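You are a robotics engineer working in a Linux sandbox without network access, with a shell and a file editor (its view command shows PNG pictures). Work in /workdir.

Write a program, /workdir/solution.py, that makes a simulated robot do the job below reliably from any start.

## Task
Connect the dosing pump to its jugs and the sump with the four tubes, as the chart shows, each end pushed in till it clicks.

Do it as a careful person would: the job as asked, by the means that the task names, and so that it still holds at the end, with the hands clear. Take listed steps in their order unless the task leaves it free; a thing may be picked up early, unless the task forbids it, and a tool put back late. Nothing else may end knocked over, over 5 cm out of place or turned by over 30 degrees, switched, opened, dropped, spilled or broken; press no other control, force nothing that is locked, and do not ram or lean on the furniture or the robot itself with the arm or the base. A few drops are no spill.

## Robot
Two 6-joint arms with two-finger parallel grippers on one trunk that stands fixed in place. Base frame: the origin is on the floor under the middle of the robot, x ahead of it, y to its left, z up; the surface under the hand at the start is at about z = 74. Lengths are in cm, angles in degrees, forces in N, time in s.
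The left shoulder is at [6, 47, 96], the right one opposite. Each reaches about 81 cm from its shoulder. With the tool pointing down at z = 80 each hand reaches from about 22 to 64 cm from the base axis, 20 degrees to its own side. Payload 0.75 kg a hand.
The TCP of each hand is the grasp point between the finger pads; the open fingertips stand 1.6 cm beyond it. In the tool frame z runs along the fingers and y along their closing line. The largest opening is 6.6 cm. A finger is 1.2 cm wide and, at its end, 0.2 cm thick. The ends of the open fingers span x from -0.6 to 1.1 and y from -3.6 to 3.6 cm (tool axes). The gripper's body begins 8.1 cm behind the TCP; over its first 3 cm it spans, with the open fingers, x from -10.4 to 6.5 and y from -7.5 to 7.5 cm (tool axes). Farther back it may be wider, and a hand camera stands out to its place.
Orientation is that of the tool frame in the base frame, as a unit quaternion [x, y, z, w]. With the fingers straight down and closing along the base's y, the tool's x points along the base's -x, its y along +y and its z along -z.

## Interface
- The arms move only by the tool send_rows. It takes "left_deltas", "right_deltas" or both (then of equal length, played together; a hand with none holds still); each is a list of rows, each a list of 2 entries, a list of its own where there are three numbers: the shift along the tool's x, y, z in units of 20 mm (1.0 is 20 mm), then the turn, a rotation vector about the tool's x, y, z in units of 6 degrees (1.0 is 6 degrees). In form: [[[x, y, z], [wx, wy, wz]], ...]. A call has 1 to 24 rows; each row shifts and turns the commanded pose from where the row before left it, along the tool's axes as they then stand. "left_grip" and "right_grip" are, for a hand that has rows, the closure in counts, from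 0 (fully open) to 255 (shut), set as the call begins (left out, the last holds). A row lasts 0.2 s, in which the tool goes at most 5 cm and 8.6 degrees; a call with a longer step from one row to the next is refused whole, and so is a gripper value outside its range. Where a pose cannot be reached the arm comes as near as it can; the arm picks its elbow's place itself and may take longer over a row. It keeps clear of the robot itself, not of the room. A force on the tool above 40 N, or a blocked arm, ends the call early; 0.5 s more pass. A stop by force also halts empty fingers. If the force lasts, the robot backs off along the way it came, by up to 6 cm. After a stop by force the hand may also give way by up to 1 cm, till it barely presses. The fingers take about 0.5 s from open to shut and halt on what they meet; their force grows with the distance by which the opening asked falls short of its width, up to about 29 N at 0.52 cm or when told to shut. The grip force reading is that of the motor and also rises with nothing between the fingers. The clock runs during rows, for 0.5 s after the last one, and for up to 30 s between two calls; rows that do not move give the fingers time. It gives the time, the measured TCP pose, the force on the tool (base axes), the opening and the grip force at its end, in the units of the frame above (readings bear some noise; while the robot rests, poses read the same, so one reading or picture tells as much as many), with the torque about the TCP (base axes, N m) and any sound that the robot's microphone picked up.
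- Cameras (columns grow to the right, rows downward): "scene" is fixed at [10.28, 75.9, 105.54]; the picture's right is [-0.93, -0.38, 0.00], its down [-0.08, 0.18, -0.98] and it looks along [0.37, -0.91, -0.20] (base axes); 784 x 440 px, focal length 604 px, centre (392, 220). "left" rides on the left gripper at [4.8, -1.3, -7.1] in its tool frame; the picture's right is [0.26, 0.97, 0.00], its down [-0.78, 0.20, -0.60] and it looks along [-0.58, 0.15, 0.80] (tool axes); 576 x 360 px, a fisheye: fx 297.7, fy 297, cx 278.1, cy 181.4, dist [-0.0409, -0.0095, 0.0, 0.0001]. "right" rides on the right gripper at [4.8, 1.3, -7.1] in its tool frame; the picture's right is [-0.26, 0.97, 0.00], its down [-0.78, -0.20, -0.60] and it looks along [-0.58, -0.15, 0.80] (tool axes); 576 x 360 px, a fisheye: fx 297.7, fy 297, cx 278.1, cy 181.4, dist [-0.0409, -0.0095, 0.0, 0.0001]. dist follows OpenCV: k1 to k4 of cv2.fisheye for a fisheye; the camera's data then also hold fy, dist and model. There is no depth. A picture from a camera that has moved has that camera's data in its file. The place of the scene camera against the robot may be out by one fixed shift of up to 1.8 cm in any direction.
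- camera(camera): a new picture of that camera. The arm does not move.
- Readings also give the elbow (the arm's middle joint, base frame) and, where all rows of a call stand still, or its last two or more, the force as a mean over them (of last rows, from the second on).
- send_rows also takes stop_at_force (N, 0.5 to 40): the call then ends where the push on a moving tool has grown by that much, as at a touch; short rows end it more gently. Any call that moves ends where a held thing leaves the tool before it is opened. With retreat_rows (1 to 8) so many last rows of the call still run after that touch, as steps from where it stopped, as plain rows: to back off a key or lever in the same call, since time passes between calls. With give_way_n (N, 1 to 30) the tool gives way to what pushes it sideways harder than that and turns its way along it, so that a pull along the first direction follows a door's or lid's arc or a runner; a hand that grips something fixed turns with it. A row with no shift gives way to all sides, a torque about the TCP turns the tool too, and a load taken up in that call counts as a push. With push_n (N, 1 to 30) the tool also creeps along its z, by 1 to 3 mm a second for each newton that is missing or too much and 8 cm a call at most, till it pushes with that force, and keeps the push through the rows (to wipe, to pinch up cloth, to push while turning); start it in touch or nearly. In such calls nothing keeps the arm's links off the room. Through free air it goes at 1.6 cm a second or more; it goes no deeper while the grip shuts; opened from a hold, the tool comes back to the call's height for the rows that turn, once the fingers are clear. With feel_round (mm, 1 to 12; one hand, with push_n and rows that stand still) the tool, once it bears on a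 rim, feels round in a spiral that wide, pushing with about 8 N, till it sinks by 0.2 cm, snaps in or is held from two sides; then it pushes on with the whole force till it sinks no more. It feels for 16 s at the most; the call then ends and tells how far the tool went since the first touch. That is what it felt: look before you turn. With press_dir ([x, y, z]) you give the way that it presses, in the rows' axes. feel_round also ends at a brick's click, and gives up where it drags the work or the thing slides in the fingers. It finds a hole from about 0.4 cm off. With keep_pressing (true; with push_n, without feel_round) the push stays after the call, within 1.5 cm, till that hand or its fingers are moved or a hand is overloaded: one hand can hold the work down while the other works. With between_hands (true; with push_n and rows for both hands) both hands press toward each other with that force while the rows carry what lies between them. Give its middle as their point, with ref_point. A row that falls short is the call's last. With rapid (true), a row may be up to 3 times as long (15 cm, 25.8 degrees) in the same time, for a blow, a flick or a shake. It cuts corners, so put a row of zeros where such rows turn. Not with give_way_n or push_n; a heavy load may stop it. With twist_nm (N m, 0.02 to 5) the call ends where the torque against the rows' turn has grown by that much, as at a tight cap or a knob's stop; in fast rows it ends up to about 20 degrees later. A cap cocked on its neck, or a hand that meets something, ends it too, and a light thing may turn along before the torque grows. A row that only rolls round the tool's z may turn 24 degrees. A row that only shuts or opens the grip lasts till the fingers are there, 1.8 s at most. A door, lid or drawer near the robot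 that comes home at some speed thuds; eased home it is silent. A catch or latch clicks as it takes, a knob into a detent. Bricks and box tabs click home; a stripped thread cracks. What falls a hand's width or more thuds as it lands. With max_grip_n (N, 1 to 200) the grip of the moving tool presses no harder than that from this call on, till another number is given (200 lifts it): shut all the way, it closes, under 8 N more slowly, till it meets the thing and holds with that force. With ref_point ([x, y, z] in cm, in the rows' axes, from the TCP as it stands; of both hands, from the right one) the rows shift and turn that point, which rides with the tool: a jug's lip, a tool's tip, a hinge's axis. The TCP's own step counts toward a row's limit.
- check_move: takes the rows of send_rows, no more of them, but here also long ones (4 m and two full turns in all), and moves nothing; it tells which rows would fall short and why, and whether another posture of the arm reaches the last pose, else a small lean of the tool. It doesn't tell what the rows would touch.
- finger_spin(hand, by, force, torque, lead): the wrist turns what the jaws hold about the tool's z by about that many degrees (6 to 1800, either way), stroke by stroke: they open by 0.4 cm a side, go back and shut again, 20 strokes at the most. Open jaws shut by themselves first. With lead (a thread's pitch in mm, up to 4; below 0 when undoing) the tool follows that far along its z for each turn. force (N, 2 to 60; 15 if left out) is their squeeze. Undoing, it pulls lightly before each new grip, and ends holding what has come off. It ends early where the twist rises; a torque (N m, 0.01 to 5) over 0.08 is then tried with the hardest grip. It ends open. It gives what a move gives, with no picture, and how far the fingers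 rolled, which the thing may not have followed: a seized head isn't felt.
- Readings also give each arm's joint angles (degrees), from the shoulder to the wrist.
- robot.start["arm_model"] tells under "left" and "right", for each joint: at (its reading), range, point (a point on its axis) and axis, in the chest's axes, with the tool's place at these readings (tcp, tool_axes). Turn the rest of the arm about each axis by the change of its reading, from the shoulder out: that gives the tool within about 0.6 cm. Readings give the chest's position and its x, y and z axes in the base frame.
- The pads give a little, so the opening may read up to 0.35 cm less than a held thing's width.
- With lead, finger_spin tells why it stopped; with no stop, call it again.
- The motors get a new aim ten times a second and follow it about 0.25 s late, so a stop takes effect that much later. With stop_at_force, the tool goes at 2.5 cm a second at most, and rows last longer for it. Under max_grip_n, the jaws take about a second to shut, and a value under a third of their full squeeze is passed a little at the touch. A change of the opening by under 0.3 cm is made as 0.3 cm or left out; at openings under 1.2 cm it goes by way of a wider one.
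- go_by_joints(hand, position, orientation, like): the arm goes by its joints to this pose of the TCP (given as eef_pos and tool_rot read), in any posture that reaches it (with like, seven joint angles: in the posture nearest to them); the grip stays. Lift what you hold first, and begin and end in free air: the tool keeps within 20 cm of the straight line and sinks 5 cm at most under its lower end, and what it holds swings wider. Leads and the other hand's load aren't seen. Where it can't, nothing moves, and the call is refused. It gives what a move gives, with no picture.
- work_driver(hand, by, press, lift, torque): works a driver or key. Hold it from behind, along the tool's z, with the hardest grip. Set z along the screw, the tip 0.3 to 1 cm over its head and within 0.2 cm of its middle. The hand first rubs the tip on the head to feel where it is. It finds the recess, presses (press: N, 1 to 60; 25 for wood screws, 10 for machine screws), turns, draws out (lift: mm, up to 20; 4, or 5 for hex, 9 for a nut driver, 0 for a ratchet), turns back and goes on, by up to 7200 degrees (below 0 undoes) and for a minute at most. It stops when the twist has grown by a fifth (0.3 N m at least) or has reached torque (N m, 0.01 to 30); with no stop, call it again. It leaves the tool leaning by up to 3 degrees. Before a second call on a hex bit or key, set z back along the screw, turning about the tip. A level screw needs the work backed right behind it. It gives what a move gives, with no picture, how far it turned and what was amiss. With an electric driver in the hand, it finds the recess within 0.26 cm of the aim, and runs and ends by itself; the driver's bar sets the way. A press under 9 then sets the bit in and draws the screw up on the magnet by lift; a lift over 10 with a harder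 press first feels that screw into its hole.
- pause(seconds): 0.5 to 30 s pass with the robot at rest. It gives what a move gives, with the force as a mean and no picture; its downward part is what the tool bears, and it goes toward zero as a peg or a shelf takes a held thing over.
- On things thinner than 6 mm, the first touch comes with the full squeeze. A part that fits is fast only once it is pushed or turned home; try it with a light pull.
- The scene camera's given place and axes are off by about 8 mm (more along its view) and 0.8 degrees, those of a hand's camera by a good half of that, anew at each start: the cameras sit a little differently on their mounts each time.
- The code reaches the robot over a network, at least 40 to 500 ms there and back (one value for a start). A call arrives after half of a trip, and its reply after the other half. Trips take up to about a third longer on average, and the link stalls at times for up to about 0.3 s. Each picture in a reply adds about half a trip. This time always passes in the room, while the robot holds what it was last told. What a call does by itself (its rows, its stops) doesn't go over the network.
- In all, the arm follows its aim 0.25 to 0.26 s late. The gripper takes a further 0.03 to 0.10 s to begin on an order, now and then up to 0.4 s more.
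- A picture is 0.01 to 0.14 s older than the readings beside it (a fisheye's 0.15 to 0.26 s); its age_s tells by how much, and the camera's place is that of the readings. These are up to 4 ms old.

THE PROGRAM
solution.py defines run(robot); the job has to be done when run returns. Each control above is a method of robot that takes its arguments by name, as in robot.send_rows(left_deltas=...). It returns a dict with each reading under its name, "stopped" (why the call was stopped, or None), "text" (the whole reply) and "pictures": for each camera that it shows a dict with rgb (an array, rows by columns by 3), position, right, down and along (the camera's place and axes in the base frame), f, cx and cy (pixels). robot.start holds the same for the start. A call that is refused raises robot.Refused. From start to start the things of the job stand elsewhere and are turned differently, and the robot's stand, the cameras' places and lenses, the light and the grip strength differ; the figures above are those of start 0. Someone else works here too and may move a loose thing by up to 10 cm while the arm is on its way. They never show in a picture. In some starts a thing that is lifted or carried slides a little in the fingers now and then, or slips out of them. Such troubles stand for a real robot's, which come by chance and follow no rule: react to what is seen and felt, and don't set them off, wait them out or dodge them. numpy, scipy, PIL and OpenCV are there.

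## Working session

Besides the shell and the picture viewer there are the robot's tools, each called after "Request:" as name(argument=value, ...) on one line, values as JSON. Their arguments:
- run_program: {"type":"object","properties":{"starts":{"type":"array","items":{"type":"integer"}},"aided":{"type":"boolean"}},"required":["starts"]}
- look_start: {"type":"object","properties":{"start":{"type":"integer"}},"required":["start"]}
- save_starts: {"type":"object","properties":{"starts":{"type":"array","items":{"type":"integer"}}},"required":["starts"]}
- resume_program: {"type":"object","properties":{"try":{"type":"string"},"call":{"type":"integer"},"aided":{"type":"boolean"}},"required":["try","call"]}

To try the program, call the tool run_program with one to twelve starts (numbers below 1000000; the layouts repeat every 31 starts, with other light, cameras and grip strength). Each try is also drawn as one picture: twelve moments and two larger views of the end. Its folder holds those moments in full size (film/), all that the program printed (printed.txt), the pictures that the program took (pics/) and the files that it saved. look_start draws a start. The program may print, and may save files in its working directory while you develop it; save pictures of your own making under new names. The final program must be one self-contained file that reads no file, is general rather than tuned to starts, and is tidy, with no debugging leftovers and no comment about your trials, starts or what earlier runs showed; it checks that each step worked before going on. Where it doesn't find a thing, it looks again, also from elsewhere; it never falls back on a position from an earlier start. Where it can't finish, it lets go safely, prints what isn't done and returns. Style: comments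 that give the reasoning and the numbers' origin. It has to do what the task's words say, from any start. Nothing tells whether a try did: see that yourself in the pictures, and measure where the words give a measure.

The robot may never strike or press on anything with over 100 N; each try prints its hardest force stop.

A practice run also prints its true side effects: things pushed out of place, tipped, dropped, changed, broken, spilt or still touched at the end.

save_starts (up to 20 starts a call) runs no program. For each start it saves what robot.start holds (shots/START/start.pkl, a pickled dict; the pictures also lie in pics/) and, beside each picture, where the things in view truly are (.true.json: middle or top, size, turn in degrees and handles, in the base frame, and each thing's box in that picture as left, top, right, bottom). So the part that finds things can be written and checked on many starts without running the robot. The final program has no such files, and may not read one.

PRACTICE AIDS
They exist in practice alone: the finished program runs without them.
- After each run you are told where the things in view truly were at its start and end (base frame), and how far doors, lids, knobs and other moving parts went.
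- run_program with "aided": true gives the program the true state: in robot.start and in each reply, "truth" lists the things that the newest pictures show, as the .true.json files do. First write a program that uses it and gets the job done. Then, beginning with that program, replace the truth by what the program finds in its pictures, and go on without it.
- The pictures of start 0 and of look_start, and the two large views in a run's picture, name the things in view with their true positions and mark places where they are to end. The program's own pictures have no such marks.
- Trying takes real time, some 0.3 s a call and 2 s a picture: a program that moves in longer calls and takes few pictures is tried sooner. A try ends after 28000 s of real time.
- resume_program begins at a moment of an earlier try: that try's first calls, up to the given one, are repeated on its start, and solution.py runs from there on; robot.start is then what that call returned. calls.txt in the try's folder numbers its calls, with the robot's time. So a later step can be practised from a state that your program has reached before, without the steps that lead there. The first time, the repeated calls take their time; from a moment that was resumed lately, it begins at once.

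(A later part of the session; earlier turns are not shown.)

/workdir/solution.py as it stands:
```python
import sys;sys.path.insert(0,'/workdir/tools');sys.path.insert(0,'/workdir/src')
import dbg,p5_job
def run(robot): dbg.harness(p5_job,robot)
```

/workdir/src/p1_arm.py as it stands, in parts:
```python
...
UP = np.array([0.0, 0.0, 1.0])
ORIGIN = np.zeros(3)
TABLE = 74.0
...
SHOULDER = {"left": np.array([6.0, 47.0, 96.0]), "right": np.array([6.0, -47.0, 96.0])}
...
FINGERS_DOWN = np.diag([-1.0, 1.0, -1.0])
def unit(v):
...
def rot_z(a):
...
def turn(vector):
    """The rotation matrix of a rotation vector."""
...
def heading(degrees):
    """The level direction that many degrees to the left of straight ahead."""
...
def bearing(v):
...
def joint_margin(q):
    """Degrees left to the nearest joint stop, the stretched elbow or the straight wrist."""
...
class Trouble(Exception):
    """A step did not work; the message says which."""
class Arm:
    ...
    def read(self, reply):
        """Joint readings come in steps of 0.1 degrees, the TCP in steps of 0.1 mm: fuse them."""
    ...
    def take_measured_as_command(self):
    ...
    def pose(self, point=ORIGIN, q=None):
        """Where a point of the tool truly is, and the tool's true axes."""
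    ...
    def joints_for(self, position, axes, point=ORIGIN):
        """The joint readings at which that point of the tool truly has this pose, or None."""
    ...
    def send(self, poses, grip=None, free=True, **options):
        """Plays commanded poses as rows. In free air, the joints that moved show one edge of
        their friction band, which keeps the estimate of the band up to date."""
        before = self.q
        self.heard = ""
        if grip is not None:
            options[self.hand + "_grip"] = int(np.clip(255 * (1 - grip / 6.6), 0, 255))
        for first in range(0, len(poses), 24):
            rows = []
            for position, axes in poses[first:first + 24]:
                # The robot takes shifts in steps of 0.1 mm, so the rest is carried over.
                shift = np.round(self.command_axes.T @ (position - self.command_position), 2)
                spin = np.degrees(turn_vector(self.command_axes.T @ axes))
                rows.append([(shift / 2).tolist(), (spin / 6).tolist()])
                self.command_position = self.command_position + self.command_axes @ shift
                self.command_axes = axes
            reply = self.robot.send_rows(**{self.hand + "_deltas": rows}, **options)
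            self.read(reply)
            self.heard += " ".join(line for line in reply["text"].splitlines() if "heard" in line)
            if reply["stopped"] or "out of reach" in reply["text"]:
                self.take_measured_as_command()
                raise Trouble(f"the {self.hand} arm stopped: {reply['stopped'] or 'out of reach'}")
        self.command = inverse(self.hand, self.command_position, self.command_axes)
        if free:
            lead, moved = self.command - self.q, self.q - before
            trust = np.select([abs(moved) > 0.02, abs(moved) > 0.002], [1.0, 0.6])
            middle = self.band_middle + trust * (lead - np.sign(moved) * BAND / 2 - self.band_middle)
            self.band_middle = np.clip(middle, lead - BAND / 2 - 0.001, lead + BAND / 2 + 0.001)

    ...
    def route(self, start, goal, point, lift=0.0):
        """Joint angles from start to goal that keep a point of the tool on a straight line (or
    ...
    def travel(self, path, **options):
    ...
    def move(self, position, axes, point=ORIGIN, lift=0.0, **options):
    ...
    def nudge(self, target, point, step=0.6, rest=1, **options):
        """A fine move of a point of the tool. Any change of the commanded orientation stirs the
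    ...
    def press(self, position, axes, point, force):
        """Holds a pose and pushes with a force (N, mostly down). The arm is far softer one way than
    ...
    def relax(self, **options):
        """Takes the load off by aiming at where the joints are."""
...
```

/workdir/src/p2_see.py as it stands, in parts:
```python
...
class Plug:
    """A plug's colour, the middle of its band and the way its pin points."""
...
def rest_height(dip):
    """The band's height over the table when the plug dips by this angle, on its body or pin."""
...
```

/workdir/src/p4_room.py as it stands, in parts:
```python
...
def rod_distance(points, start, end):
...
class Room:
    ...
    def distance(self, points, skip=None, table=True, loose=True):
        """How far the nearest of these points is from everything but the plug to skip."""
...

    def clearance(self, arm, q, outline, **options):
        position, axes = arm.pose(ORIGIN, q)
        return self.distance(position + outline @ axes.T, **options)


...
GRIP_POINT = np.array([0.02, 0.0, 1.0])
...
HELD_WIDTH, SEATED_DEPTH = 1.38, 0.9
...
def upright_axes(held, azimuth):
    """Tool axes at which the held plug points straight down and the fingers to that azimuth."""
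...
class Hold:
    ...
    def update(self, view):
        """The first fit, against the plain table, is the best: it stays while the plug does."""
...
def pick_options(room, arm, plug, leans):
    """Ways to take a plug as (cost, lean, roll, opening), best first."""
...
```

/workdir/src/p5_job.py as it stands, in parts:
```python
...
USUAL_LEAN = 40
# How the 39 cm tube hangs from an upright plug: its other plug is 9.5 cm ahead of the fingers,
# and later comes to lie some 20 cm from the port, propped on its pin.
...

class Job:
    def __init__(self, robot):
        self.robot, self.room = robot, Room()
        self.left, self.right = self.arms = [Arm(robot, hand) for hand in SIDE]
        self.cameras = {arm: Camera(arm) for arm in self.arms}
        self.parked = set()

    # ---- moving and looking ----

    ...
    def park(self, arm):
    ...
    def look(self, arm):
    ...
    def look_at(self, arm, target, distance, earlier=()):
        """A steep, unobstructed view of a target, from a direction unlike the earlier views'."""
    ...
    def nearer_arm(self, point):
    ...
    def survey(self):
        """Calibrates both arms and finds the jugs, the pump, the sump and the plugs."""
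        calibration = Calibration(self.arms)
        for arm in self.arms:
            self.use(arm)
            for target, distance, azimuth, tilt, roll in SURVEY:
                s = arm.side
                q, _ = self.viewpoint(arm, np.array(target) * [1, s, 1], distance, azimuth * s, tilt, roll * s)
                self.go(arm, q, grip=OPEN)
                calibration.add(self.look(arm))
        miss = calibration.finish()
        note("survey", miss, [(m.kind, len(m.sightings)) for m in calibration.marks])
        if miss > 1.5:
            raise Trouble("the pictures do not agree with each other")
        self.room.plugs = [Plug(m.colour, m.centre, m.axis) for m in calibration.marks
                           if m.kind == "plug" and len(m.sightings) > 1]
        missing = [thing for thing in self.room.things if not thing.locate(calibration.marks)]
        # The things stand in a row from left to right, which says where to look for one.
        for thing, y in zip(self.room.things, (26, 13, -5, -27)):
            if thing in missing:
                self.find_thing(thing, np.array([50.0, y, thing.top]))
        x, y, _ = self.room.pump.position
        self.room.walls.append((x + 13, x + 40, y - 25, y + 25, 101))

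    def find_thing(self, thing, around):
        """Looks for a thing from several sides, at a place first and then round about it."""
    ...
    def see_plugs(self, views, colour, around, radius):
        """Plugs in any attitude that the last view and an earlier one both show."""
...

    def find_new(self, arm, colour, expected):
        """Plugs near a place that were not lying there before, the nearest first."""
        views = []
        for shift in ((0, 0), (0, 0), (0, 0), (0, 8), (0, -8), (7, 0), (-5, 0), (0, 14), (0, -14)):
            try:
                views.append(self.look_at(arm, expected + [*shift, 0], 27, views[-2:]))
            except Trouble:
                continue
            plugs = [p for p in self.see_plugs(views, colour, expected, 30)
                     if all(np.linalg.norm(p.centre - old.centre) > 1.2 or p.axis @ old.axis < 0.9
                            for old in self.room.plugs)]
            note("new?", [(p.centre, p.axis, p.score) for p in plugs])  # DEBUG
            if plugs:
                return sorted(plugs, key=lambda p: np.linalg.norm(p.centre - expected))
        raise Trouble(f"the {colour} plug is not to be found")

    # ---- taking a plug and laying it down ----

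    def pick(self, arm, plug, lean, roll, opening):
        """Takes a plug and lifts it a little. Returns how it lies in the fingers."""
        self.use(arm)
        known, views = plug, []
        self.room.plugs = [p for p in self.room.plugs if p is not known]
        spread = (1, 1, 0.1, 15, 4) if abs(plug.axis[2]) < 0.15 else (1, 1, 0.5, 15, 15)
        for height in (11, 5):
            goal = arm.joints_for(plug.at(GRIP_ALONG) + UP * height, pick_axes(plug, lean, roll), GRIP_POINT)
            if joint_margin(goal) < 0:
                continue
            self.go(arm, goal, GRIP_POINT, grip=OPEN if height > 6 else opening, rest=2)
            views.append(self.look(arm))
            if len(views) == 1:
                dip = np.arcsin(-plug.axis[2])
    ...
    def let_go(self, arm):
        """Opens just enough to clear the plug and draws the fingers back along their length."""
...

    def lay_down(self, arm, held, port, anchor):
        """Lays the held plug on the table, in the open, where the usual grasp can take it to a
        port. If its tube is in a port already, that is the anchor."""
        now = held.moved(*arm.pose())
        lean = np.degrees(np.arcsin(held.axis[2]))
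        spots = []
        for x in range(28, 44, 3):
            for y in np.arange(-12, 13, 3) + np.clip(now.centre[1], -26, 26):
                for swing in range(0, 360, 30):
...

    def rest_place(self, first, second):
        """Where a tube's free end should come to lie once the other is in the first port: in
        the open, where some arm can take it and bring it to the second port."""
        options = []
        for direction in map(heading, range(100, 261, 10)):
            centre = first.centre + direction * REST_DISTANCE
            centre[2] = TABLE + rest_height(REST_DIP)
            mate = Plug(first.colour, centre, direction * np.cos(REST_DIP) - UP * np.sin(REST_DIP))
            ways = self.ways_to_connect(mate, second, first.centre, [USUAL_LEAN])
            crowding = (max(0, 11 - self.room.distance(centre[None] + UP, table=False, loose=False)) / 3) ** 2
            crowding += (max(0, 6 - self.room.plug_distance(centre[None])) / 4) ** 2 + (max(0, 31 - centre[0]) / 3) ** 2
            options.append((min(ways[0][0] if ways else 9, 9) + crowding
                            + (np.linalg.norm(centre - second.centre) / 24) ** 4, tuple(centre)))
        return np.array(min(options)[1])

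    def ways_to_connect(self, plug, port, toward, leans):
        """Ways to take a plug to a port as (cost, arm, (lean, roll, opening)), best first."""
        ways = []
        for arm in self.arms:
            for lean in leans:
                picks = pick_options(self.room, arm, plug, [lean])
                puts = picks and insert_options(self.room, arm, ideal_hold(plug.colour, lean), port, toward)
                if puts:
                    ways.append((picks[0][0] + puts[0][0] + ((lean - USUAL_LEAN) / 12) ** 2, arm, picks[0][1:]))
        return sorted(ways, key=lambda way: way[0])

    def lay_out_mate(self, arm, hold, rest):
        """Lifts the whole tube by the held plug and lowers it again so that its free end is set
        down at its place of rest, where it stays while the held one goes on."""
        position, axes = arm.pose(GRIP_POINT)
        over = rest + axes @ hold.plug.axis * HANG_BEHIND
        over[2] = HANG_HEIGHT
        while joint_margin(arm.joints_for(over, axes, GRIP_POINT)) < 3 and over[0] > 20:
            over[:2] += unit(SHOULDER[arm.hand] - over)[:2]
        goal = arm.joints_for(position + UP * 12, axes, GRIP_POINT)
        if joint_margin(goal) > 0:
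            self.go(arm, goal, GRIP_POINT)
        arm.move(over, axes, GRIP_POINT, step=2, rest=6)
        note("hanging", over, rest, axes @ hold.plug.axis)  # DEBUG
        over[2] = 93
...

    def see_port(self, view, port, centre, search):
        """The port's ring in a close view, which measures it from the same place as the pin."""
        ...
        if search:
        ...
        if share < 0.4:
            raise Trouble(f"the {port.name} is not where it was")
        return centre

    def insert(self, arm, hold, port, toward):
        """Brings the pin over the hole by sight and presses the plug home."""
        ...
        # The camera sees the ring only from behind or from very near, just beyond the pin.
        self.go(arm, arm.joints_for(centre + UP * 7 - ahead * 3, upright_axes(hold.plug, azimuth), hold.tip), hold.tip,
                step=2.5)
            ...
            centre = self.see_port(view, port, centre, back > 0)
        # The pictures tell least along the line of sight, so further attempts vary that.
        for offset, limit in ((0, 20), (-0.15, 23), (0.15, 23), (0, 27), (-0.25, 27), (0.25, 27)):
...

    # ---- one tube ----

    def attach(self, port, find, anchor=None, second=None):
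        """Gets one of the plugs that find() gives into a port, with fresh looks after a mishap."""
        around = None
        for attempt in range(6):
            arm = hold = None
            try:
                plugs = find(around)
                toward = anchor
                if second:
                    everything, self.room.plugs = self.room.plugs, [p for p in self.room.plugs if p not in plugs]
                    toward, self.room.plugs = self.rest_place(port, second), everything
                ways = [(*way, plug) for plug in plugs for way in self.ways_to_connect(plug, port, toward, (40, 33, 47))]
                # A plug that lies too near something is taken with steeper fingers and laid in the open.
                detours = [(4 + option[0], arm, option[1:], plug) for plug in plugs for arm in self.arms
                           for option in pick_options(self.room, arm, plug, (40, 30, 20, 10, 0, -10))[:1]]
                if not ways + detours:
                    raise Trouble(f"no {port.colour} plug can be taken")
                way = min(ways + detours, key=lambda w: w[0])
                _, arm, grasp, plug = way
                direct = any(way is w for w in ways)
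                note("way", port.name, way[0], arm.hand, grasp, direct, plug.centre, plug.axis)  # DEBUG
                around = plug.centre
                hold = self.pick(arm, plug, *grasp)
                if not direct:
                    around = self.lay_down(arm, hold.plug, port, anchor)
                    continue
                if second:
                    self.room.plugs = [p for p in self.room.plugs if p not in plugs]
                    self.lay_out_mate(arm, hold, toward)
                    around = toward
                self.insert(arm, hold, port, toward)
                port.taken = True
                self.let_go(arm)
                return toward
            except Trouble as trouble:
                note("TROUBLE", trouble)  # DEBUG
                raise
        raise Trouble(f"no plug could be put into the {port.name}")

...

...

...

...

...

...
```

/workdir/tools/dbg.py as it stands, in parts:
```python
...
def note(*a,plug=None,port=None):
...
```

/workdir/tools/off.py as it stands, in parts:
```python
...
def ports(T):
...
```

```bash
cd /workdir; cat > /tmp/e.py <<'E'
import re
def sub(f,a,b,n=1):
    s=open(f).read();assert s.count(a)>=1,(f,a[:60]);assert n==0 or s.count(a)==n,(s.count(a),a[:60]);open(f,'w').write(s.replace(a,b))
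def between(f,a,b,new):
    s=open(f).read();i=s.index(a);j=s.index(b,i) if b else len(s);open(f,'w').write(s[:i]+new+s[j:])
E
cp /tmp/e.py tools/ed.py; cp -r src src_021
cat > /tmp/a.py <<'E'
import sys;sys.path.insert(0,'/workdir/tools')
from ed import *
f='src/p1_arm.py'
sub(f,'''        before = self.q
        self.heard = ""
''','''        before = self.q
''')
sub(f,'''            reply = self.robot.send_rows(**{self.hand + "_deltas": rows}, **options)
            self.read(reply)
''','''            try:
                reply = self.robot.send_rows(**{self.hand + "_deltas": rows}, **options)
            except self.robot.Refused as refusal:
                self.take_measured_as_command()
                raise Trouble(f"a move of the {self.hand} arm was refused: {refusal}")
            self.read(reply)
''')
f='src/p4_room.py'
sub(f,'''    def clearance(self''','''    def tube_distance(self, points):
        """A loose tube lies doubled up, running some 17 cm straight back from both its plugs."""
        return min((rod_distance(points, plug.at(-17), plug.at(PIN_TIP)).min() for plug in self.plugs), default=np.inf)

    def clearance(self''')
f='src/p5_job.py'
between(f,'# How the 39 cm tube hangs','class Job','''# A 39 cm tube hangs clear of the table from this height, its free plug that far to the side of
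# the held one. Once that is in its port, the free one lies some 20 cm off, propped on its pin.
HANG_HEIGHT, HANG_ASIDE, REST_DISTANCE, REST_DIP = 108.0, 8.0, 20.5, np.radians(30)


''')
between(f,'    def find_new(','    # ---- taking a plug','''    def find_new(self, colour, expected):
        """Free plugs near a place that belong to none of the tubes still waiting, the nearest
        first. The other tube of a colour lies the opposite way round, even if it has been pushed."""
        views, arm = [], self.nearer_arm(expected)
        seated = [port.centre for thing in self.room.things for port in thing.ports if port.taken]
        for shift in ((0, 0), (0, 0), (0, 0), (0, 8), (0, -8), (7, 0), (-5, 0), (0, 14), (0, -14), (8, 8), (8, -8)):
            try:
                views.append(self.look_at(arm, np.r_[expected[:2] + shift, TABLE + 1], 27, views[-2:]))
            except Trouble:
                continue
            plugs = [p for p in self.see_plugs(views, colour, expected, 30)
                     if all(np.linalg.norm(p.centre - centre) > 2.5 for centre in seated)
                     and not any(old.colour == colour and np.linalg.norm(p.centre - old.centre) < 12
                                 and p.axis @ old.axis > 0.7 for old in self.room.plugs)]
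            note("new?", [(p.centre, p.axis, p.score) for p in plugs])  # DEBUG
            if plugs:
                return sorted(plugs, key=lambda p: np.linalg.norm(p.centre - expected))
        raise Trouble(f"the {colour} plug is not to be found")

''')
sub(f,'''        known, views = plug, []
        self.room.plugs = [p for p in self.room.plugs if p is not known]
''','''        known, views = plug, []
''')
sub(f,'''    def lay_down(self''','''    def rise(self, arm, height):
        """Goes straight up, as far toward that height as the arm reaches."""
        position, axes = arm.pose()
        for part in (1, 0.6, 0.3):
            goal = arm.joints_for(position + UP * height * part, axes)
            if joint_margin(goal) > 0 and abs(goal - arm.q).max() < 1:
                arm.travel(arm.route(arm.q, goal, ORIGIN), step=2.5)
                return

    def lay_down(self''')
between(f,'    def rest_place(','    def ways_to_connect','''    def rest_place(self, first, second):
        """Where a tube's free end should come to lie once the other is in the first port: in
        the open, where some arm can take it and bring it to the second port."""
        options, inward = [], np.sign(first.centre[1] - second.centre[1])
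        for angle in range(-20, 71, 10):
            direction = heading(180 + inward * angle)
            centre = first.centre + direction * REST_DISTANCE
            centre[2] = TABLE + rest_height(REST_DIP)
            mate = Plug(first.colour, centre, direction * np.cos(REST_DIP) - UP * np.sin(REST_DIP))
            ways = self.ways_to_connect(mate, second, first.centre, [USUAL_LEAN])
            crowding = ((max(0, 11 - self.room.distance(centre[None] + UP, table=False, loose=False)) / 3) ** 2
                        + (max(0, 5 - self.room.tube_distance(centre[None])) / 4) ** 2
                        + (max(0, 30 - centre[0]) / 3) ** 2)
            options.append((min(ways[0][0] if ways else 9, 9) + crowding
                            + (np.linalg.norm(centre - second.centre) / 24) ** 4, tuple(centre)))
        return np.array(min(options)[1])

''')
between(f,'    def lay_out_mate(','    def see_port','''    def lay_out_mate(self, arm, hold, port, rest):
        """Lifts the whole tube by the held plug and sets its free end down at its place of rest.
        A tube arches to the side that its plug's tail last pointed to, so the tail is kept
        pointing at that place while the plug goes on to the port."""
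        away = unit((rest - port.centre) * [1, 1, 0])
        over = np.r_[(rest - away * HANG_ASIDE)[:2], HANG_HEIGHT]
        tail = -arm.pose()[1] @ hold.plug.axis
        self.rise(arm, 12)
        for place, direction, pause in ((over, tail, 1), (over, away, 6), (port.centre + away * 5 + UP * 8, away, 1)):
            # The fingers point as nearly straight down as the arm's reach allows.
            hinge = np.cross(unit((place - SHOULDER[arm.hand]) * [1, 1, 0]), UP)
            for tilt in np.radians(range(0, 60, 5)):
                axes = turn(hinge * tilt) @ rot_z(np.radians(bearing(direction))) @ FINGERS_DOWN
                if joint_margin(arm.joints_for(place, axes, GRIP_POINT)) > 3:
                    arm.move(place, axes, GRIP_POINT, step=2, rest=pause)
                    note("hang", place, bearing(direction), np.degrees(tilt))  # DEBUG
                    break

''')
sub(f,'centre + UP * 7 - ahead * 3','centre + UP * 5.5 - ahead * 3')
between(f,'        # The pictures tell least along','    # ---- one tube','''        # The pictures tell least along the line of sight, so further attempts vary that first.
        arm.heard = ""
        for forth, aside in ((0.03, 0), (0.2, 0), (-0.15, 0), (0.03, 0.17), (0.03, -0.17), (0.35, 0), (-0.3, 0)):
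            if (arm.pose()[1] @ hold.plug.axis)[2] > -np.cos(np.radians(3)):
                arm.move(centre + UP * 1.8, upright_axes(hold.plug, azimuth), hold.tip, step=1)
            for height in (1.2, 0.8):
                arm.nudge(centre + UP * height, hold.tip, rest=2)
            view = self.look(arm)
            hold.update(view)
            centre = self.see_port(view, port, centre, False)
            target = centre + ahead * forth + np.cross(UP, ahead) * aside
            for height in (0.5, 0.25, 0.1, -0.1):
                arm.nudge(target + UP * height, hold.tip, free=height > 0.2)
            note("at", forth, aside, arm.pose(hold.tip)[0] - centre, arm.pose()[1] @ hold.plug.axis)  # DEBUG
            if self.press_home(arm, hold.tip, port, target, ahead):
                return
            arm.relax()
            arm.nudge(centre + UP * 0.6, hold.tip, free=False)
        raise Trouble(f"the plug does not go into the {port.name}")

    def press_home(self, arm, tip, port, centre, ahead):
        """Presses ever harder till the click. False if the pin stands on the rim or sticks."""
        axes, push = arm.pose()[1], -UP
        if port.thing.kind == "pump":
            # The pump's ports stand 1.5 cm out over its foot and 10 cm above it: a push that
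            # leans backward by about that ratio does not tip it.
            push = push + 0.15 * rot_z(port.thing.yaw)[:, 0]
        # A pin that is in its hole grips there hard enough to lift a jug, so it is not drawn out
        # again at once, but eased a little to either side under a light load and pressed anew.
        for ease, forces in ((0, (4, 6, 8, 11, 14, 17, 20, 23, 26)), (0.12, (8, 17, 23, 29)), (-0.12, (8, 17, 23, 29)),
                             (0, (8, 17, 26, 32))):
            for force in forces:
                arm.press(np.r_[(centre + ahead * ease)[:2], arm.pose(tip)[0][2] - 0.15], axes, tip, push * force)
                miss = arm.pose(tip)[0] - centre
                note("press", force, miss, arm.force, arm.heard)  # DEBUG
                if "snap" in arm.heard:
                    return True
                if force >= 8 and (miss[2] > -0.25 or miss[2] < -1.7 or np.linalg.norm(miss[:2]) > 0.45):
                    return False
        return False

''')
between(f,'    # ---- one tube',None,'''    # ---- one tube ----

    def choose(self, plugs, port, toward):
        """The best arm, plug and grasp for a port, and whether that grasp will do for putting it in.
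        A plug that lies too near something is taken with steeper fingers and laid in the open."""
        ways, waiting = [], self.room.plugs
        self.room.plugs = waiting + plugs
        for plug in plugs:
            ways += [(cost, arm, plug, grasp, True)
                     for cost, arm, grasp in self.ways_to_connect(plug, port, toward, (USUAL_LEAN, 33, 47))]
            ways += [(4 + cost + ((lean - 20) / 40) ** 2, arm, plug, (lean, *grasp), False) for arm in self.arms
                     for cost, lean, *grasp in pick_options(self.room, arm, plug, (40, 30, 20, 10, 0, -10))]
        self.room.plugs = waiting
        if not ways:
            raise Trouble(f"the {port.colour} plug lies where it cannot be taken")
        note("way", port.name, *[(w[0], w[1].hand, w[2].centre, w[2].axis, w[3], w[4]) for w in [min(ways, key=lambda w: w[0])]])  # DEBUG
        return min(ways, key=lambda way: way[0])[1:]

    def recover(self, arm, hold, port, anchor):
        """Empties the hand after a mishap. Returns where the plug is likely to be."""
        arm.relax()
        if hold is not None and arm.opening > HELD_WIDTH / 2:
            self.rise(arm, 5)
            return self.lay_down(arm, hold.plug, port, anchor)
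        place = arm.pose(GRIP_POINT)[0]
        if arm.opening < 2:
            if place[2] < TABLE + 8:
                arm.move(place - UP * max(0, place[2] - TABLE - 2.5), arm.pose()[1], GRIP_POINT, step=1)
            self.let_go(arm)
        self.rise(arm, 8)
        return place

    def attach(self, port, plugs, around, anchor=None, second=None):
        """Gets one of a tube's free plugs into a port; if none is known, they are sought around
        a place. The tube's other end is either in a port already (the anchor) or still has to
        go to the second port. Returns where that end is."""
        for _ in range(7):
            plugs = plugs or self.find_new(port.colour, around)[:2 if second else 1]
            toward = self.rest_place(port, second) if second else anchor
            arm, plug, grasp, direct = self.choose(plugs, port, toward)
            plugs, hold = [], None
            try:
                hold = self.pick(arm, plug, *grasp)
                if not direct:
                    around = self.lay_down(arm, hold.plug, port, anchor)
                    continue
                if second:
                    self.lay_out_mate(arm, hold, port, toward)
                self.insert(arm, hold, port, toward)
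            except Trouble as trouble:
                print(f"{port.name}: {trouble}")
                note("TROUBLE", trouble)  # DEBUG
                around = self.recover(arm, hold, port, anchor)
                if hold is not None and not port.thing.is_seen(self.look_at(arm, port.centre, 24), port):
                    self.find_thing(port.thing, port.centre)
                continue
            port.taken = True
            self.let_go(arm)
            return toward
        raise Trouble(f"no plug could be put into the {port.name}")

    def connect(self, first, second, plugs):
        self.room.plugs = [p for p in self.room.plugs if p not in plugs]
        rest = self.attach(first, plugs, second.centre - [15, 0, 0], second=second)
        self.attach(second, [], rest, anchor=first.centre)

    def plan(self):
        """The tubes to fit as (first port, second port, plugs). Two tubes lie on each side, their
        plugs pointing inward. The nearer is taken first, which makes room for the other."""
        room, steps = self.room, []
        a_in, a_out, b_in, b_out = room.pump.ports
        for side, lines in ((1, [(room.calcium.ports[0], a_in), (room.buffer.ports[0], b_in)]),
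                            (-1, [(room.sump.ports[0], a_out), (room.sump.ports[1], b_out)])):
            tubes = [(first, second, [p for p in room.plugs if p.colour == first.colour and p.axis[1] * side < 0])
                     for first, second in lines]
            steps += sorted(tubes, key=lambda tube: min((p.centre[0] for p in tube[2]), default=99))
        return steps


def run(robot):
    job = Job(robot)
    try:
        job.survey()
        for first, second, plugs in job.plan():
            try:
                job.connect(first, second, plugs)
            except Trouble as trouble:
                print(f"Giving up the tube from the {first.name} to the {second.name}: {trouble}")
                note("GIVE UP", trouble)  # DEBUG
    except Trouble as trouble:
        print(f"Giving up: {trouble}")
        note("GIVE UP", trouble)  # DEBUG
    for arm in job.arms:
        try:
            if arm.opening < 2:
                job.let_go(arm)
            job.park(arm)
        except Trouble as trouble:
            print(f"The {arm.hand} hand stays where it is: {trouble}")
    empty = [port.name for thing in job.room.things for port in thing.ports if not port.taken]
    print("Not connected: " + ", ".join(empty) if empty else "All eight plugs clicked home.")
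''')
sub(f,'''                if hold is not None and not port.thing.is_seen(self.look_at(arm, port.centre, 24), port):
                    self.find_thing(port.thing, port.centre)
''','''                if isinstance(trouble, PortGone):
                    self.find_thing(port.thing, port.centre)
''')
sub(f,'raise Trouble(f"the {port.name} is not where it was")','raise PortGone(f"the {port.name} is not where it was")')
sub(f,'class Job:','''class PortGone(Trouble):
    """A port is not seen where it should be."""


class Job:''')
sub(f,'''for m in calibration.marks])
''','''for m in calibration.marks])  # DEBUG
        note("plugs", [(m.colour, m.centre, bearing(m.axis)) for m in calibration.marks if m.kind == "plug"])  # DEBUG
''')
E
python /tmp/a.py && cat > tools/build.py <<'E'
import re
parts=[open(f'/workdir/src/{p}.py').read() for p in ('p1_arm','p2_see','p3_map','p4_room','p5_job')]
s='\n\n'.join('\n'.join(l for l in p.splitlines() if '# PART' not in l and '# DEBUG' not in l).strip()+'\n' for p in parts)
assert 'note(' not in s
open('/workdir/final.py','w').write(s);compile(s,'final','exec');print(len(s.splitlines()),'lines')
E
python tools/build.py; cp solution.py dev_solution.py; python -c "
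import sys;sys.path[:0]=['tools','src'];import p5_job"
```

```text
1530 lines
```

Request:
run_program(starts=[19,13,4,27,0,14], aided=true)

```text
start 19: the program ran to its end; ended at 811 s after 390 calls; force stops 3, the hardest at 43 N; side effects: none; picture: runs/022_start19/film.png
truly, at the start (base frame, cm): red dosing tube middle [36.5, 18.1, 74.7]; red tube plug middle [37.6, 6.7, 74.8], turned -72.0 degrees; red tube plug middle [41.8, 7.7, 74.8], turned -163.0 degrees; blue dosing tube middle [34.1, 15.0, 74.4]; blue tube plug middle [28.3, 5.2, 74.8], turned 164.0 degrees; blue tube plug middle [33.4, 2.8, 74.8], turned 7.0 degrees; red dosing tube middle [30.7, -23.4, 74.4]; red tube plug middle [31.2, -11.7, 74.8], turned -12.0 degrees; red tube plug middle [35.7, -12.8, 74.8], turned 155.0 degrees; blue dosing tube middle [39.3, -11.7, 74.3]; blue tube plug middle [39.5, 0.2, 74.8], turned 162.0 degrees; blue tube plug middle [43.9, -1.1, 74.8], turned -16.0 degrees; buffer jug middle [52.9, 22.2, 79.9], turned -88.0 degrees; calcium jug middle [50.9, 33.1, 79.9], turned -86.0 degrees; nano sump middle [56.7, -18.5, 79.3], turned -93.0 degrees; twin dosing pump middle [53.8, 4.5, 78.0], turned -89.0 degrees
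truly, at the end (base frame, cm): red dosing tube middle [47.4, 22.8, 89.0]; red tube plug middle [43.7, 24.7, 75.8], turned 37.0 degrees; red tube plug middle [48.0, 32.8, 85.7], turned 82.0 degrees; blue dosing tube middle [50.1, 10.5, 94.0]; blue tube plug middle [50.3, 1.7, 83.1], turned 77.0 degrees; blue tube plug middle [49.9, 22.0, 85.8], turned 118.0 degrees; red dosing tube middle [45.7, -6.7, 78.5]; red tube plug middle [38.2, -11.4, 74.8], turned -71.0 degrees; red tube plug middle [41.8, -16.0, 75.0], turned 21.0 degrees; blue dosing tube middle [42.2, -11.9, 79.7]; blue tube plug middle [47.0, -21.6, 85.4], turned 55.0 degrees; blue tube plug middle [31.8, -19.0, 75.0], turned -53.0 degrees; calcium jug middle [50.9, 33.1, 79.9], turned -86.0 degrees
pump B in: the plug is no longer where it was
pump B in: the plug is no longer where it was
pump B in: the plug is no longer where it was
pump A in: the plug is no longer where it was
pump A in: the plug is no longer where it was
pump A in: the plug is no longer where it was
pump A in: the plug is no longer where it was
pump A in: the plug is no longer where it was
pump A in: the plug is no longer where it was
pump A in: the plug is no longer where it was
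Giving up the tube from the calcium jug to the pump A in: no plug could be put into the pump A in
sump A: the right arm stopped: stopped in row 5 (right hand): the force on the tool passed its limit at 42 N (the readings are from after the stop); the commanded pose is now the measured one
Giving up the tube from the sump A to the pump A out: the right arm stopped: stopped in row 19 (right hand): the force on the tool passed its limit at 41 N (the readings are from after the stop); the commanded pose is now the measured one
sump B: the plug lies askew in the fingers
sump B: the sump B is not where it was
Giving up the tube from the sump B to the pump B out: the right arm stopped: stopped in row 20 (right hand): the force on the tool passed its limit at 43 N (the readings are from after the stop); the commanded pose is now the measured one
Not connected: pump A in, pump A out, pump B out, sump A, sump B
calls 391 taken 3 t 1091 cpu 37

start 13: the program ran to its end; ended at 923 s after 549 calls; force stops 18, the hardest at 66 N; side effects: dose jug b tipped; picture: runs/022_start13/film.png
truly, at the start (base frame, cm): red dosing tube middle [46.0, 13.4, 74.4]; red tube plug middle [44.6, 1.8, 74.8], turned 7.0 degrees; red tube plug middle [49.2, 2.2, 74.8], turned -178.0 degrees; blue dosing tube middle [37.4, 16.6, 74.4]; blue tube plug middle [35.0, 5.1, 74.8], turned 178.0 degrees; blue tube plug middle [39.6, 5.1, 74.8], turned 2.0 degrees; red dosing tube middle [30.7, -22.0, 74.5]; red tube plug middle [30.9, -10.2, 74.8], turned -13.0 degrees; red tube plug middle [36.7, -11.8, 74.8], turned -106.0 degrees; blue dosing tube middle [36.4, -13.5, 74.4]; blue tube plug middle [34.9, -1.9, 74.8], turned 173.0 degrees; blue tube plug middle [39.5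, -2.2, 74.8], turned 3.0 degrees; buffer jug middle [56.7, 16.1, 79.9], turned -100.0 degrees; calcium jug middle [58.0, 28.4, 79.9], turned -87.0 degrees; twin dosing pump middle [58.8, -0.7, 78.0], turned -95.0 degrees; nano sump middle [54.6, -22.3, 79.3], turned -90.0 degrees
truly, at the end (base frame, cm): red dosing tube middle [46.1, 12.7, 74.3]; red tube plug middle [41.9, 1.4, 75.1], turned 115.0 degrees; red tube plug middle [49.0, 1.2, 74.8], turned 176.0 degrees; blue dosing tube middle [30.5, -3.2, 76.5]; blue tube plug middle [37.0, 11.5, 78.8], turned 121.0 degrees; blue tube plug middle [40.4, -16.4, 74.9], turned 38.0 degrees; red dosing tube middle [41.8, -12.3, 80.2]; red tube plug middle [46.6, 2.0, 74.8], turned -26.0 degrees; red tube plug middle [47.1, -17.3, 85.7], turned 117.0 degrees; blue dosing tube middle [43.8, -16.7, 82.2]; blue tube plug middle [36.4, -24.7, 75.4], turned -25.0 degrees; blue tube plug middle [36.4, -16.4, 75.2], turned -18.0 degrees; nano sump middle [50.9, -23.1, 79.3], turned -98.0 degrees
 in row 2 (left hand): the force on the tool passed its limit at 45 N (the readings are from after the stop); the commanded pose is now the measured one
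calcium jug: the left arm stopped: stopped in row 3 (left hand): the force on the tool passed its limit at 66 N (the readings are from after the stop); the commanded pose is now the measured one
Giving up the tube from the calcium jug to the pump A in: no plug could be put into the calcium jug
sump A: the plug lies askew in the fingers
pump A out: the left arm stopped: stopped in row 3 (left hand): the force on the tool passed its limit at 52 N (the readings are from after the stop); the commanded pose is now the measured one
pump A out: the left arm stopped: stopped in row 3 (left hand): the force on the tool passed its limit at 40 N (the readings are from after the stop); the commanded pose is now the measured one
pump A out: the left arm stopped: stopped in row 3 (left hand): the force on the tool passed its limit at 40 N (the readings are from after the stop); the commanded pose is now the measured one
pump A out: the left arm stopped: stopped in row 3 (left hand): the force on the tool passed its limit at 45 N (the readings are from after the stop); the commanded pose is now the measured one
pump A out: the left arm stopped: stopped in row 3 (left hand): the force on the tool passed its limit at 43 N (the readings are from after the stop); the commanded pose is now the measured one
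pump A out: the left arm stopped: stopped in row 3 (left hand): the force on the tool passed its limit at 48 N (the readings are from after the stop); the commanded pose is now the measured one
pump A out: the left arm stopped: stopped in row 3 (left hand): the force on the tool passed its limit at 40 N (the readings are from after the stop); the commanded pose is now the measured one
Giving up the tube from the sump A to the pump A out: no plug could be put into the pump A out
sump B: the right arm stopped: stopped in row 7 (right hand): the force on the tool passed its limit at 40 N (the readings are from after the stop); the commanded pose is now the measured one
Giving up the tube from the sump B to the pump B out: the right arm stopped: stopped in row 23 (right hand): the force on the tool passed its limit at 60 N (the readings are from after the stop); the commanded pose is now the measured one
Not connected: calcium jug, buffer jug, pump A in, pump A out, pump B in, pump B out, sump B
calls 550 taken 1 t 1419 cpu 28

start 4: the program ran to its end; ended at 712 s after 419 calls; force stops 0; side effects: none; picture: runs/022_start4/film.png
truly, at the start (base frame, cm): red dosing tube middle [35.8, 27.4, 74.4]; red tube plug middle [36.5, 15.8, 74.8], turned 17.0 degrees; red tube plug middle [41.0, 16.9, 74.8], turned -168.0 degrees; blue dosing tube middle [28.0, 33.3, 74.4]; blue tube plug middle [28.1, 21.6, 74.8], turned -170.0 degrees; blue tube plug middle [32.6, 22.5, 74.8], turned 14.0 degrees; red dosing tube middle [29.2, -3.6, 74.4]; red tube plug middle [24.0, 6.9, 74.8], turned 17.0 degrees; red tube plug middle [28.5, 8.1, 74.8], turned -167.0 degrees; blue dosing tube middle [31.5, -15.7, 74.5]; blue tube plug middle [33.6, -4.1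, 74.8], turned -109.0 degrees; blue tube plug middle [38.1, -6.1, 74.8], turned 155.0 degrees; calcium jug middle [50.5, 34.1, 79.9], turned -93.0 degrees; buffer jug middle [51.7, 22.4, 79.9], turned -93.0 degrees; nano sump middle [51.3, -19.3, 79.3], turned -97.0 degrees; twin dosing pump middle [50.2, 6.2, 78.0], turned -93.0 degrees
truly, at the end (base frame, cm): red dosing tube middle [50.0, 22.5, 93.4]; red tube plug middle [47.5, 34.2, 85.7], turned 71.0 degrees; red tube plug middle [46.2, 13.5, 83.2], turned -143.0 degrees; blue dosing tube middle [50.8, 11.6, 93.8]; blue tube plug middle [48.7, 22.5, 85.8], turned 119.0 degrees; blue tube plug middle [46.0, 3.9, 83.2], turned -178.0 degrees; red dosing tube middle [44.3, -4.5, 80.2]; red tube plug middle [43.8, 11.9, 74.8], turned 1.0 degrees; red tube plug middle [47.3, -13.6, 85.7], turned 68.0 degrees; blue dosing tube middle [45.4, -10.5, 89.4]; blue tube plug middle [44.0, -13.0, 76.0], turned 137.0 degrees; blue tube plug middle [46.5, -19.9, 85.8], turned 59.0 degrees; calcium jug middle [50.5, 34.1, 79.9], turned -93.0 degrees
pump B in: the plug is no longer where it was
pump A in: the plug lies askew in the fingers
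Giving up the tube from the sump A to the pump A out: the red plug lies where it cannot be taken
Giving up the tube from the sump B to the pump B out: the blue plug is not to be found
Not connected: pump A out, pump B out
calls 420 taken 6 t 1041 cpu 24

start 27: the program ran to its end; ended at 863 s after 514 calls; force stops 0; side effects: none; picture: runs/022_start27/film.png
truly, at the start (base frame, cm): red dosing tube middle [39.8, 7.1, 74.4]; red tube plug middle [38.0, -4.4, 74.8], turned 5.0 degrees; red tube plug middle [42.6, -4.2, 74.8], turned -180.0 degrees; blue dosing tube middle [29.6, 14.0, 74.4]; blue tube plug middle [25.1, 3.2, 74.8], turned 167.0 degrees; blue tube plug middle [29.6, 2.3, 74.8], turned -9.0 degrees; red dosing tube middle [26.8, -33.4, 74.4]; red tube plug middle [26.7, -21.7, 74.8], turned -9.0 degrees; red tube plug middle [31.2, -22.6, 74.8], turned 167.0 degrees; blue dosing tube middle [38.0, -19.5, 74.4]; blue tube plug middle [29.6, -11.4, 74.8], turned -147.0 degrees; blue tube plug middle [33.4, -8.8, 74.8], turned 38.0 degrees; nano sump middle [52.0, -26.7, 79.3], turned -86.0 degrees; buffer jug middle [48.3, 12.0, 79.9], turned -85.0 degrees; twin dosing pump middle [51.1, -4.0, 78.0], turned -91.0 degrees; calcium jug middle [48.7, 25.2, 79.9], turned -102.0 degrees
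truly, at the end (base frame, cm): red dosing tube middle [49.6, 13.8, 93.0]; red tube plug middle [45.7, 25.8, 85.7], turned 62.0 degrees; red tube plug middle [47.7, 3.0, 83.2], turned -104.0 degrees; blue dosing tube middle [51.3, 2.2, 92.7]; blue tube plug middle [45.3, 11.8, 85.8], turned 109.0 degrees; blue tube plug middle [47.5, -6.6, 83.2], turned -135.0 degrees; red dosing tube middle [49.8, -11.4, 94.3]; red tube plug middle [47.6, -1.3, 83.2], turned 118.0 degrees; red tube plug middle [47.1, -21.8, 85.7], turned 61.0 degrees; blue dosing tube middle [49.2, -16.5, 93.8]; blue tube plug middle [47.5, -28.1, 85.8], turned 60.0 degrees; blue tube plug middle [47.5, -10.9, 83.2], turned -23.0 degrees; calcium jug middle [48.7, 25.2, 79.9], turned -102.0 degrees; nano sump middle [51.9, -26.7, 79.3], turned -86.0 degrees
pump A out: the plug is no longer where it was
pump A out: the plug is no longer where it was
pump A out: the plug is no longer where it was
pump A out: the plug is no longer where it was
All eight plugs clicked home.
calls 515 taken 8 t 1222 cpu 26

start 0: the program ran to its end; ended at 693 s after 410 calls; force stops 3, the hardest at 49 N; side effects: none; picture: runs/022_start0/film.png
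truly, at the start (base frame, cm): red dosing tube middle [35.8, 4.9, 74.3]; red tube plug middle [29.0, -4.7, 74.8], turned -19.0 degrees; red tube plug middle [33.3, -6.3, 74.8], turned 158.0 degrees; blue dosing tube middle [30.5, 20.3, 74.4]; blue tube plug middle [28.7, 8.7, 74.8], turned -179.0 degrees; blue tube plug middle [33.3, 8.9, 74.8], turned 6.0 degrees; red dosing tube middle [28.1, -34.3, 74.4]; red tube plug middle [26.5, -22.7, 74.8], turned -2.0 degrees; red tube plug middle [31.1, -23.0, 74.8], turned 175.0 degrees; blue dosing tube middle [38.5, -32.1, 74.4]; blue tube plug middle [37.3, -20.5, 74.8], turned 173.0 degrees; blue tube plug middle [41.9, -20.9, 74.8], turned -2.0 degrees; nano sump middle [50.9, -29.0, 79.3], turned -88.0 degrees; twin dosing pump middle [52.0, -5.0, 78.0], turned -85.0 degrees; buffer jug middle [50.6, 12.3, 79.9], turned -107.0 degrees; calcium jug middle [50.6, 24.3, 79.9], turned -91.0 degrees
truly, at the end (base frame, cm): red dosing tube middle [43.1, 9.2, 87.1]; red tube plug middle [47.8, 1.5, 83.2], turned 169.0 degrees; red tube plug middle [47.6, 24.2, 85.8], turned 69.0 degrees; blue dosing tube middle [45.2, 5.4, 80.1]; blue tube plug middle [46.6, -9.8, 74.8], turned -175.0 degrees; blue tube plug middle [48.9, 12.1, 85.8], turned 109.0 degrees; red dosing tube middle [51.4, -15.8, 89.5]; red tube plug middle [48.1, -15.5, 75.9], turned 100.0 degrees; red tube plug middle [46.1, -24.0, 85.8], turned 57.0 degrees; blue dosing tube middle [44.8, -21.1, 87.2]; blue tube plug middle [46.3, -30.5, 85.8], turned 37.0 degrees; blue tube plug middle [35.6, -24.2, 75.4], turned -15.0 degrees; nano sump middle [50.9, -29.0, 79.3], turned -88.0 degrees; calcium jug middle [50.6, 24.3, 79.9], turned -91.0 degrees
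Giving up the tube from the buffer jug to the pump B in: the blue plug lies where it cannot be taken
pump A in: the pump A in is not where it was
pump A in: the left arm stopped: stopped in row 3 (left hand): the force on the tool passed its limit at 46 N (the readings are from after the stop); the commanded pose is now the measured one
pump A in: the left arm stopped: stopped in row 3 (left hand): the force on the tool passed its limit at 49 N (the readings are from after the stop); the commanded pose is now the measured one
pump A in: the left arm stopped: stopped in row 6 (left hand): the force on the tool passed its limit at 45 N (the readings are from after the stop); the commanded pose is now the measured one
Giving up the tube from the sump A to the pump A out: the red plug lies where it cannot be taken
Giving up the tube from the sump B to the pump B out: the blue plug lies where it cannot be taken
Not connected: pump A out, pump B in, pump B out
calls 411 taken 5 t 1087 cpu 23

start 14: the program ran to its end; ended at 797 s after 502 calls; force stops 0; side effects: none; picture: runs/022_start14/film.png
truly, at the start (base frame, cm): red dosing tube middle [38.6, 0.5, 74.3]; red tube plug middle [33.1, -10.0, 74.8], turned -8.0 degrees; red tube plug middle [37.7, -10.7, 74.8], turned -9.0 degrees; blue dosing tube middle [43.2, 5.9, 74.5]; blue tube plug middle [38.8, -4.5, 74.8], turned 160.0 degrees; blue tube plug middle [43.1, -6.1, 74.8], turned 156.0 degrees; red dosing tube middle [28.0, -33.9, 74.3]; red tube plug middle [29.1, -22.2, 74.8], turned -16.0 degrees; red tube plug middle [33.5, -23.5, 74.8], turned 162.0 degrees; blue dosing tube middle [35.5, -28.6, 74.4]; blue tube plug middle [36.6, -16.9, 74.8], turned 161.0 degrees;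 blue tube plug middle [41.0, -18.2, 74.8], turned -14.0 degrees; buffer jug middle [51.7, 6.7, 79.9], turned -96.0 degrees; nano sump middle [54.0, -35.5, 79.3], turned -94.0 degrees; calcium jug middle [54.5, 19.0, 79.9], turned -90.0 degrees; twin dosing pump middle [55.9, -10.7, 78.0], turned -85.0 degrees
truly, at the end (base frame, cm): red dosing tube middle [56.0, 6.2, 91.4]; red tube plug middle [51.5, 19.0, 85.7], turned 74.0 degrees; red tube plug middle [51.8, -4.1, 83.2], turned -165.0 degrees; blue dosing tube middle [55.1, -2.8, 92.0]; blue tube plug middle [48.7, 7.0, 85.7], turned 80.0 degrees; blue tube plug middle [52.6, -13.7, 83.2], turned -103.0 degrees; red dosing tube middle [54.5, -18.8, 93.5]; red tube plug middle [49.8, -30.0, 85.7], turned 52.0 degrees; red tube plug middle [52.1, -8.4, 83.2], turned -25.0 degrees; blue dosing tube middle [55.5, -27.1, 90.1]; blue tube plug middle [57.2, -25.0, 76.0], turned 133.0 degrees; blue tube plug middle [49.3, -36.4, 85.7], turned 47.0 degrees; nano sump middle [53.9, -35.5, 79.3], turned -94.0 degrees
Giving up the tube from the sump B to the pump B out: the blue plug is not to be found
Not connected: pump B out
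calls 503 taken 7 t 1208 cpu 23
```

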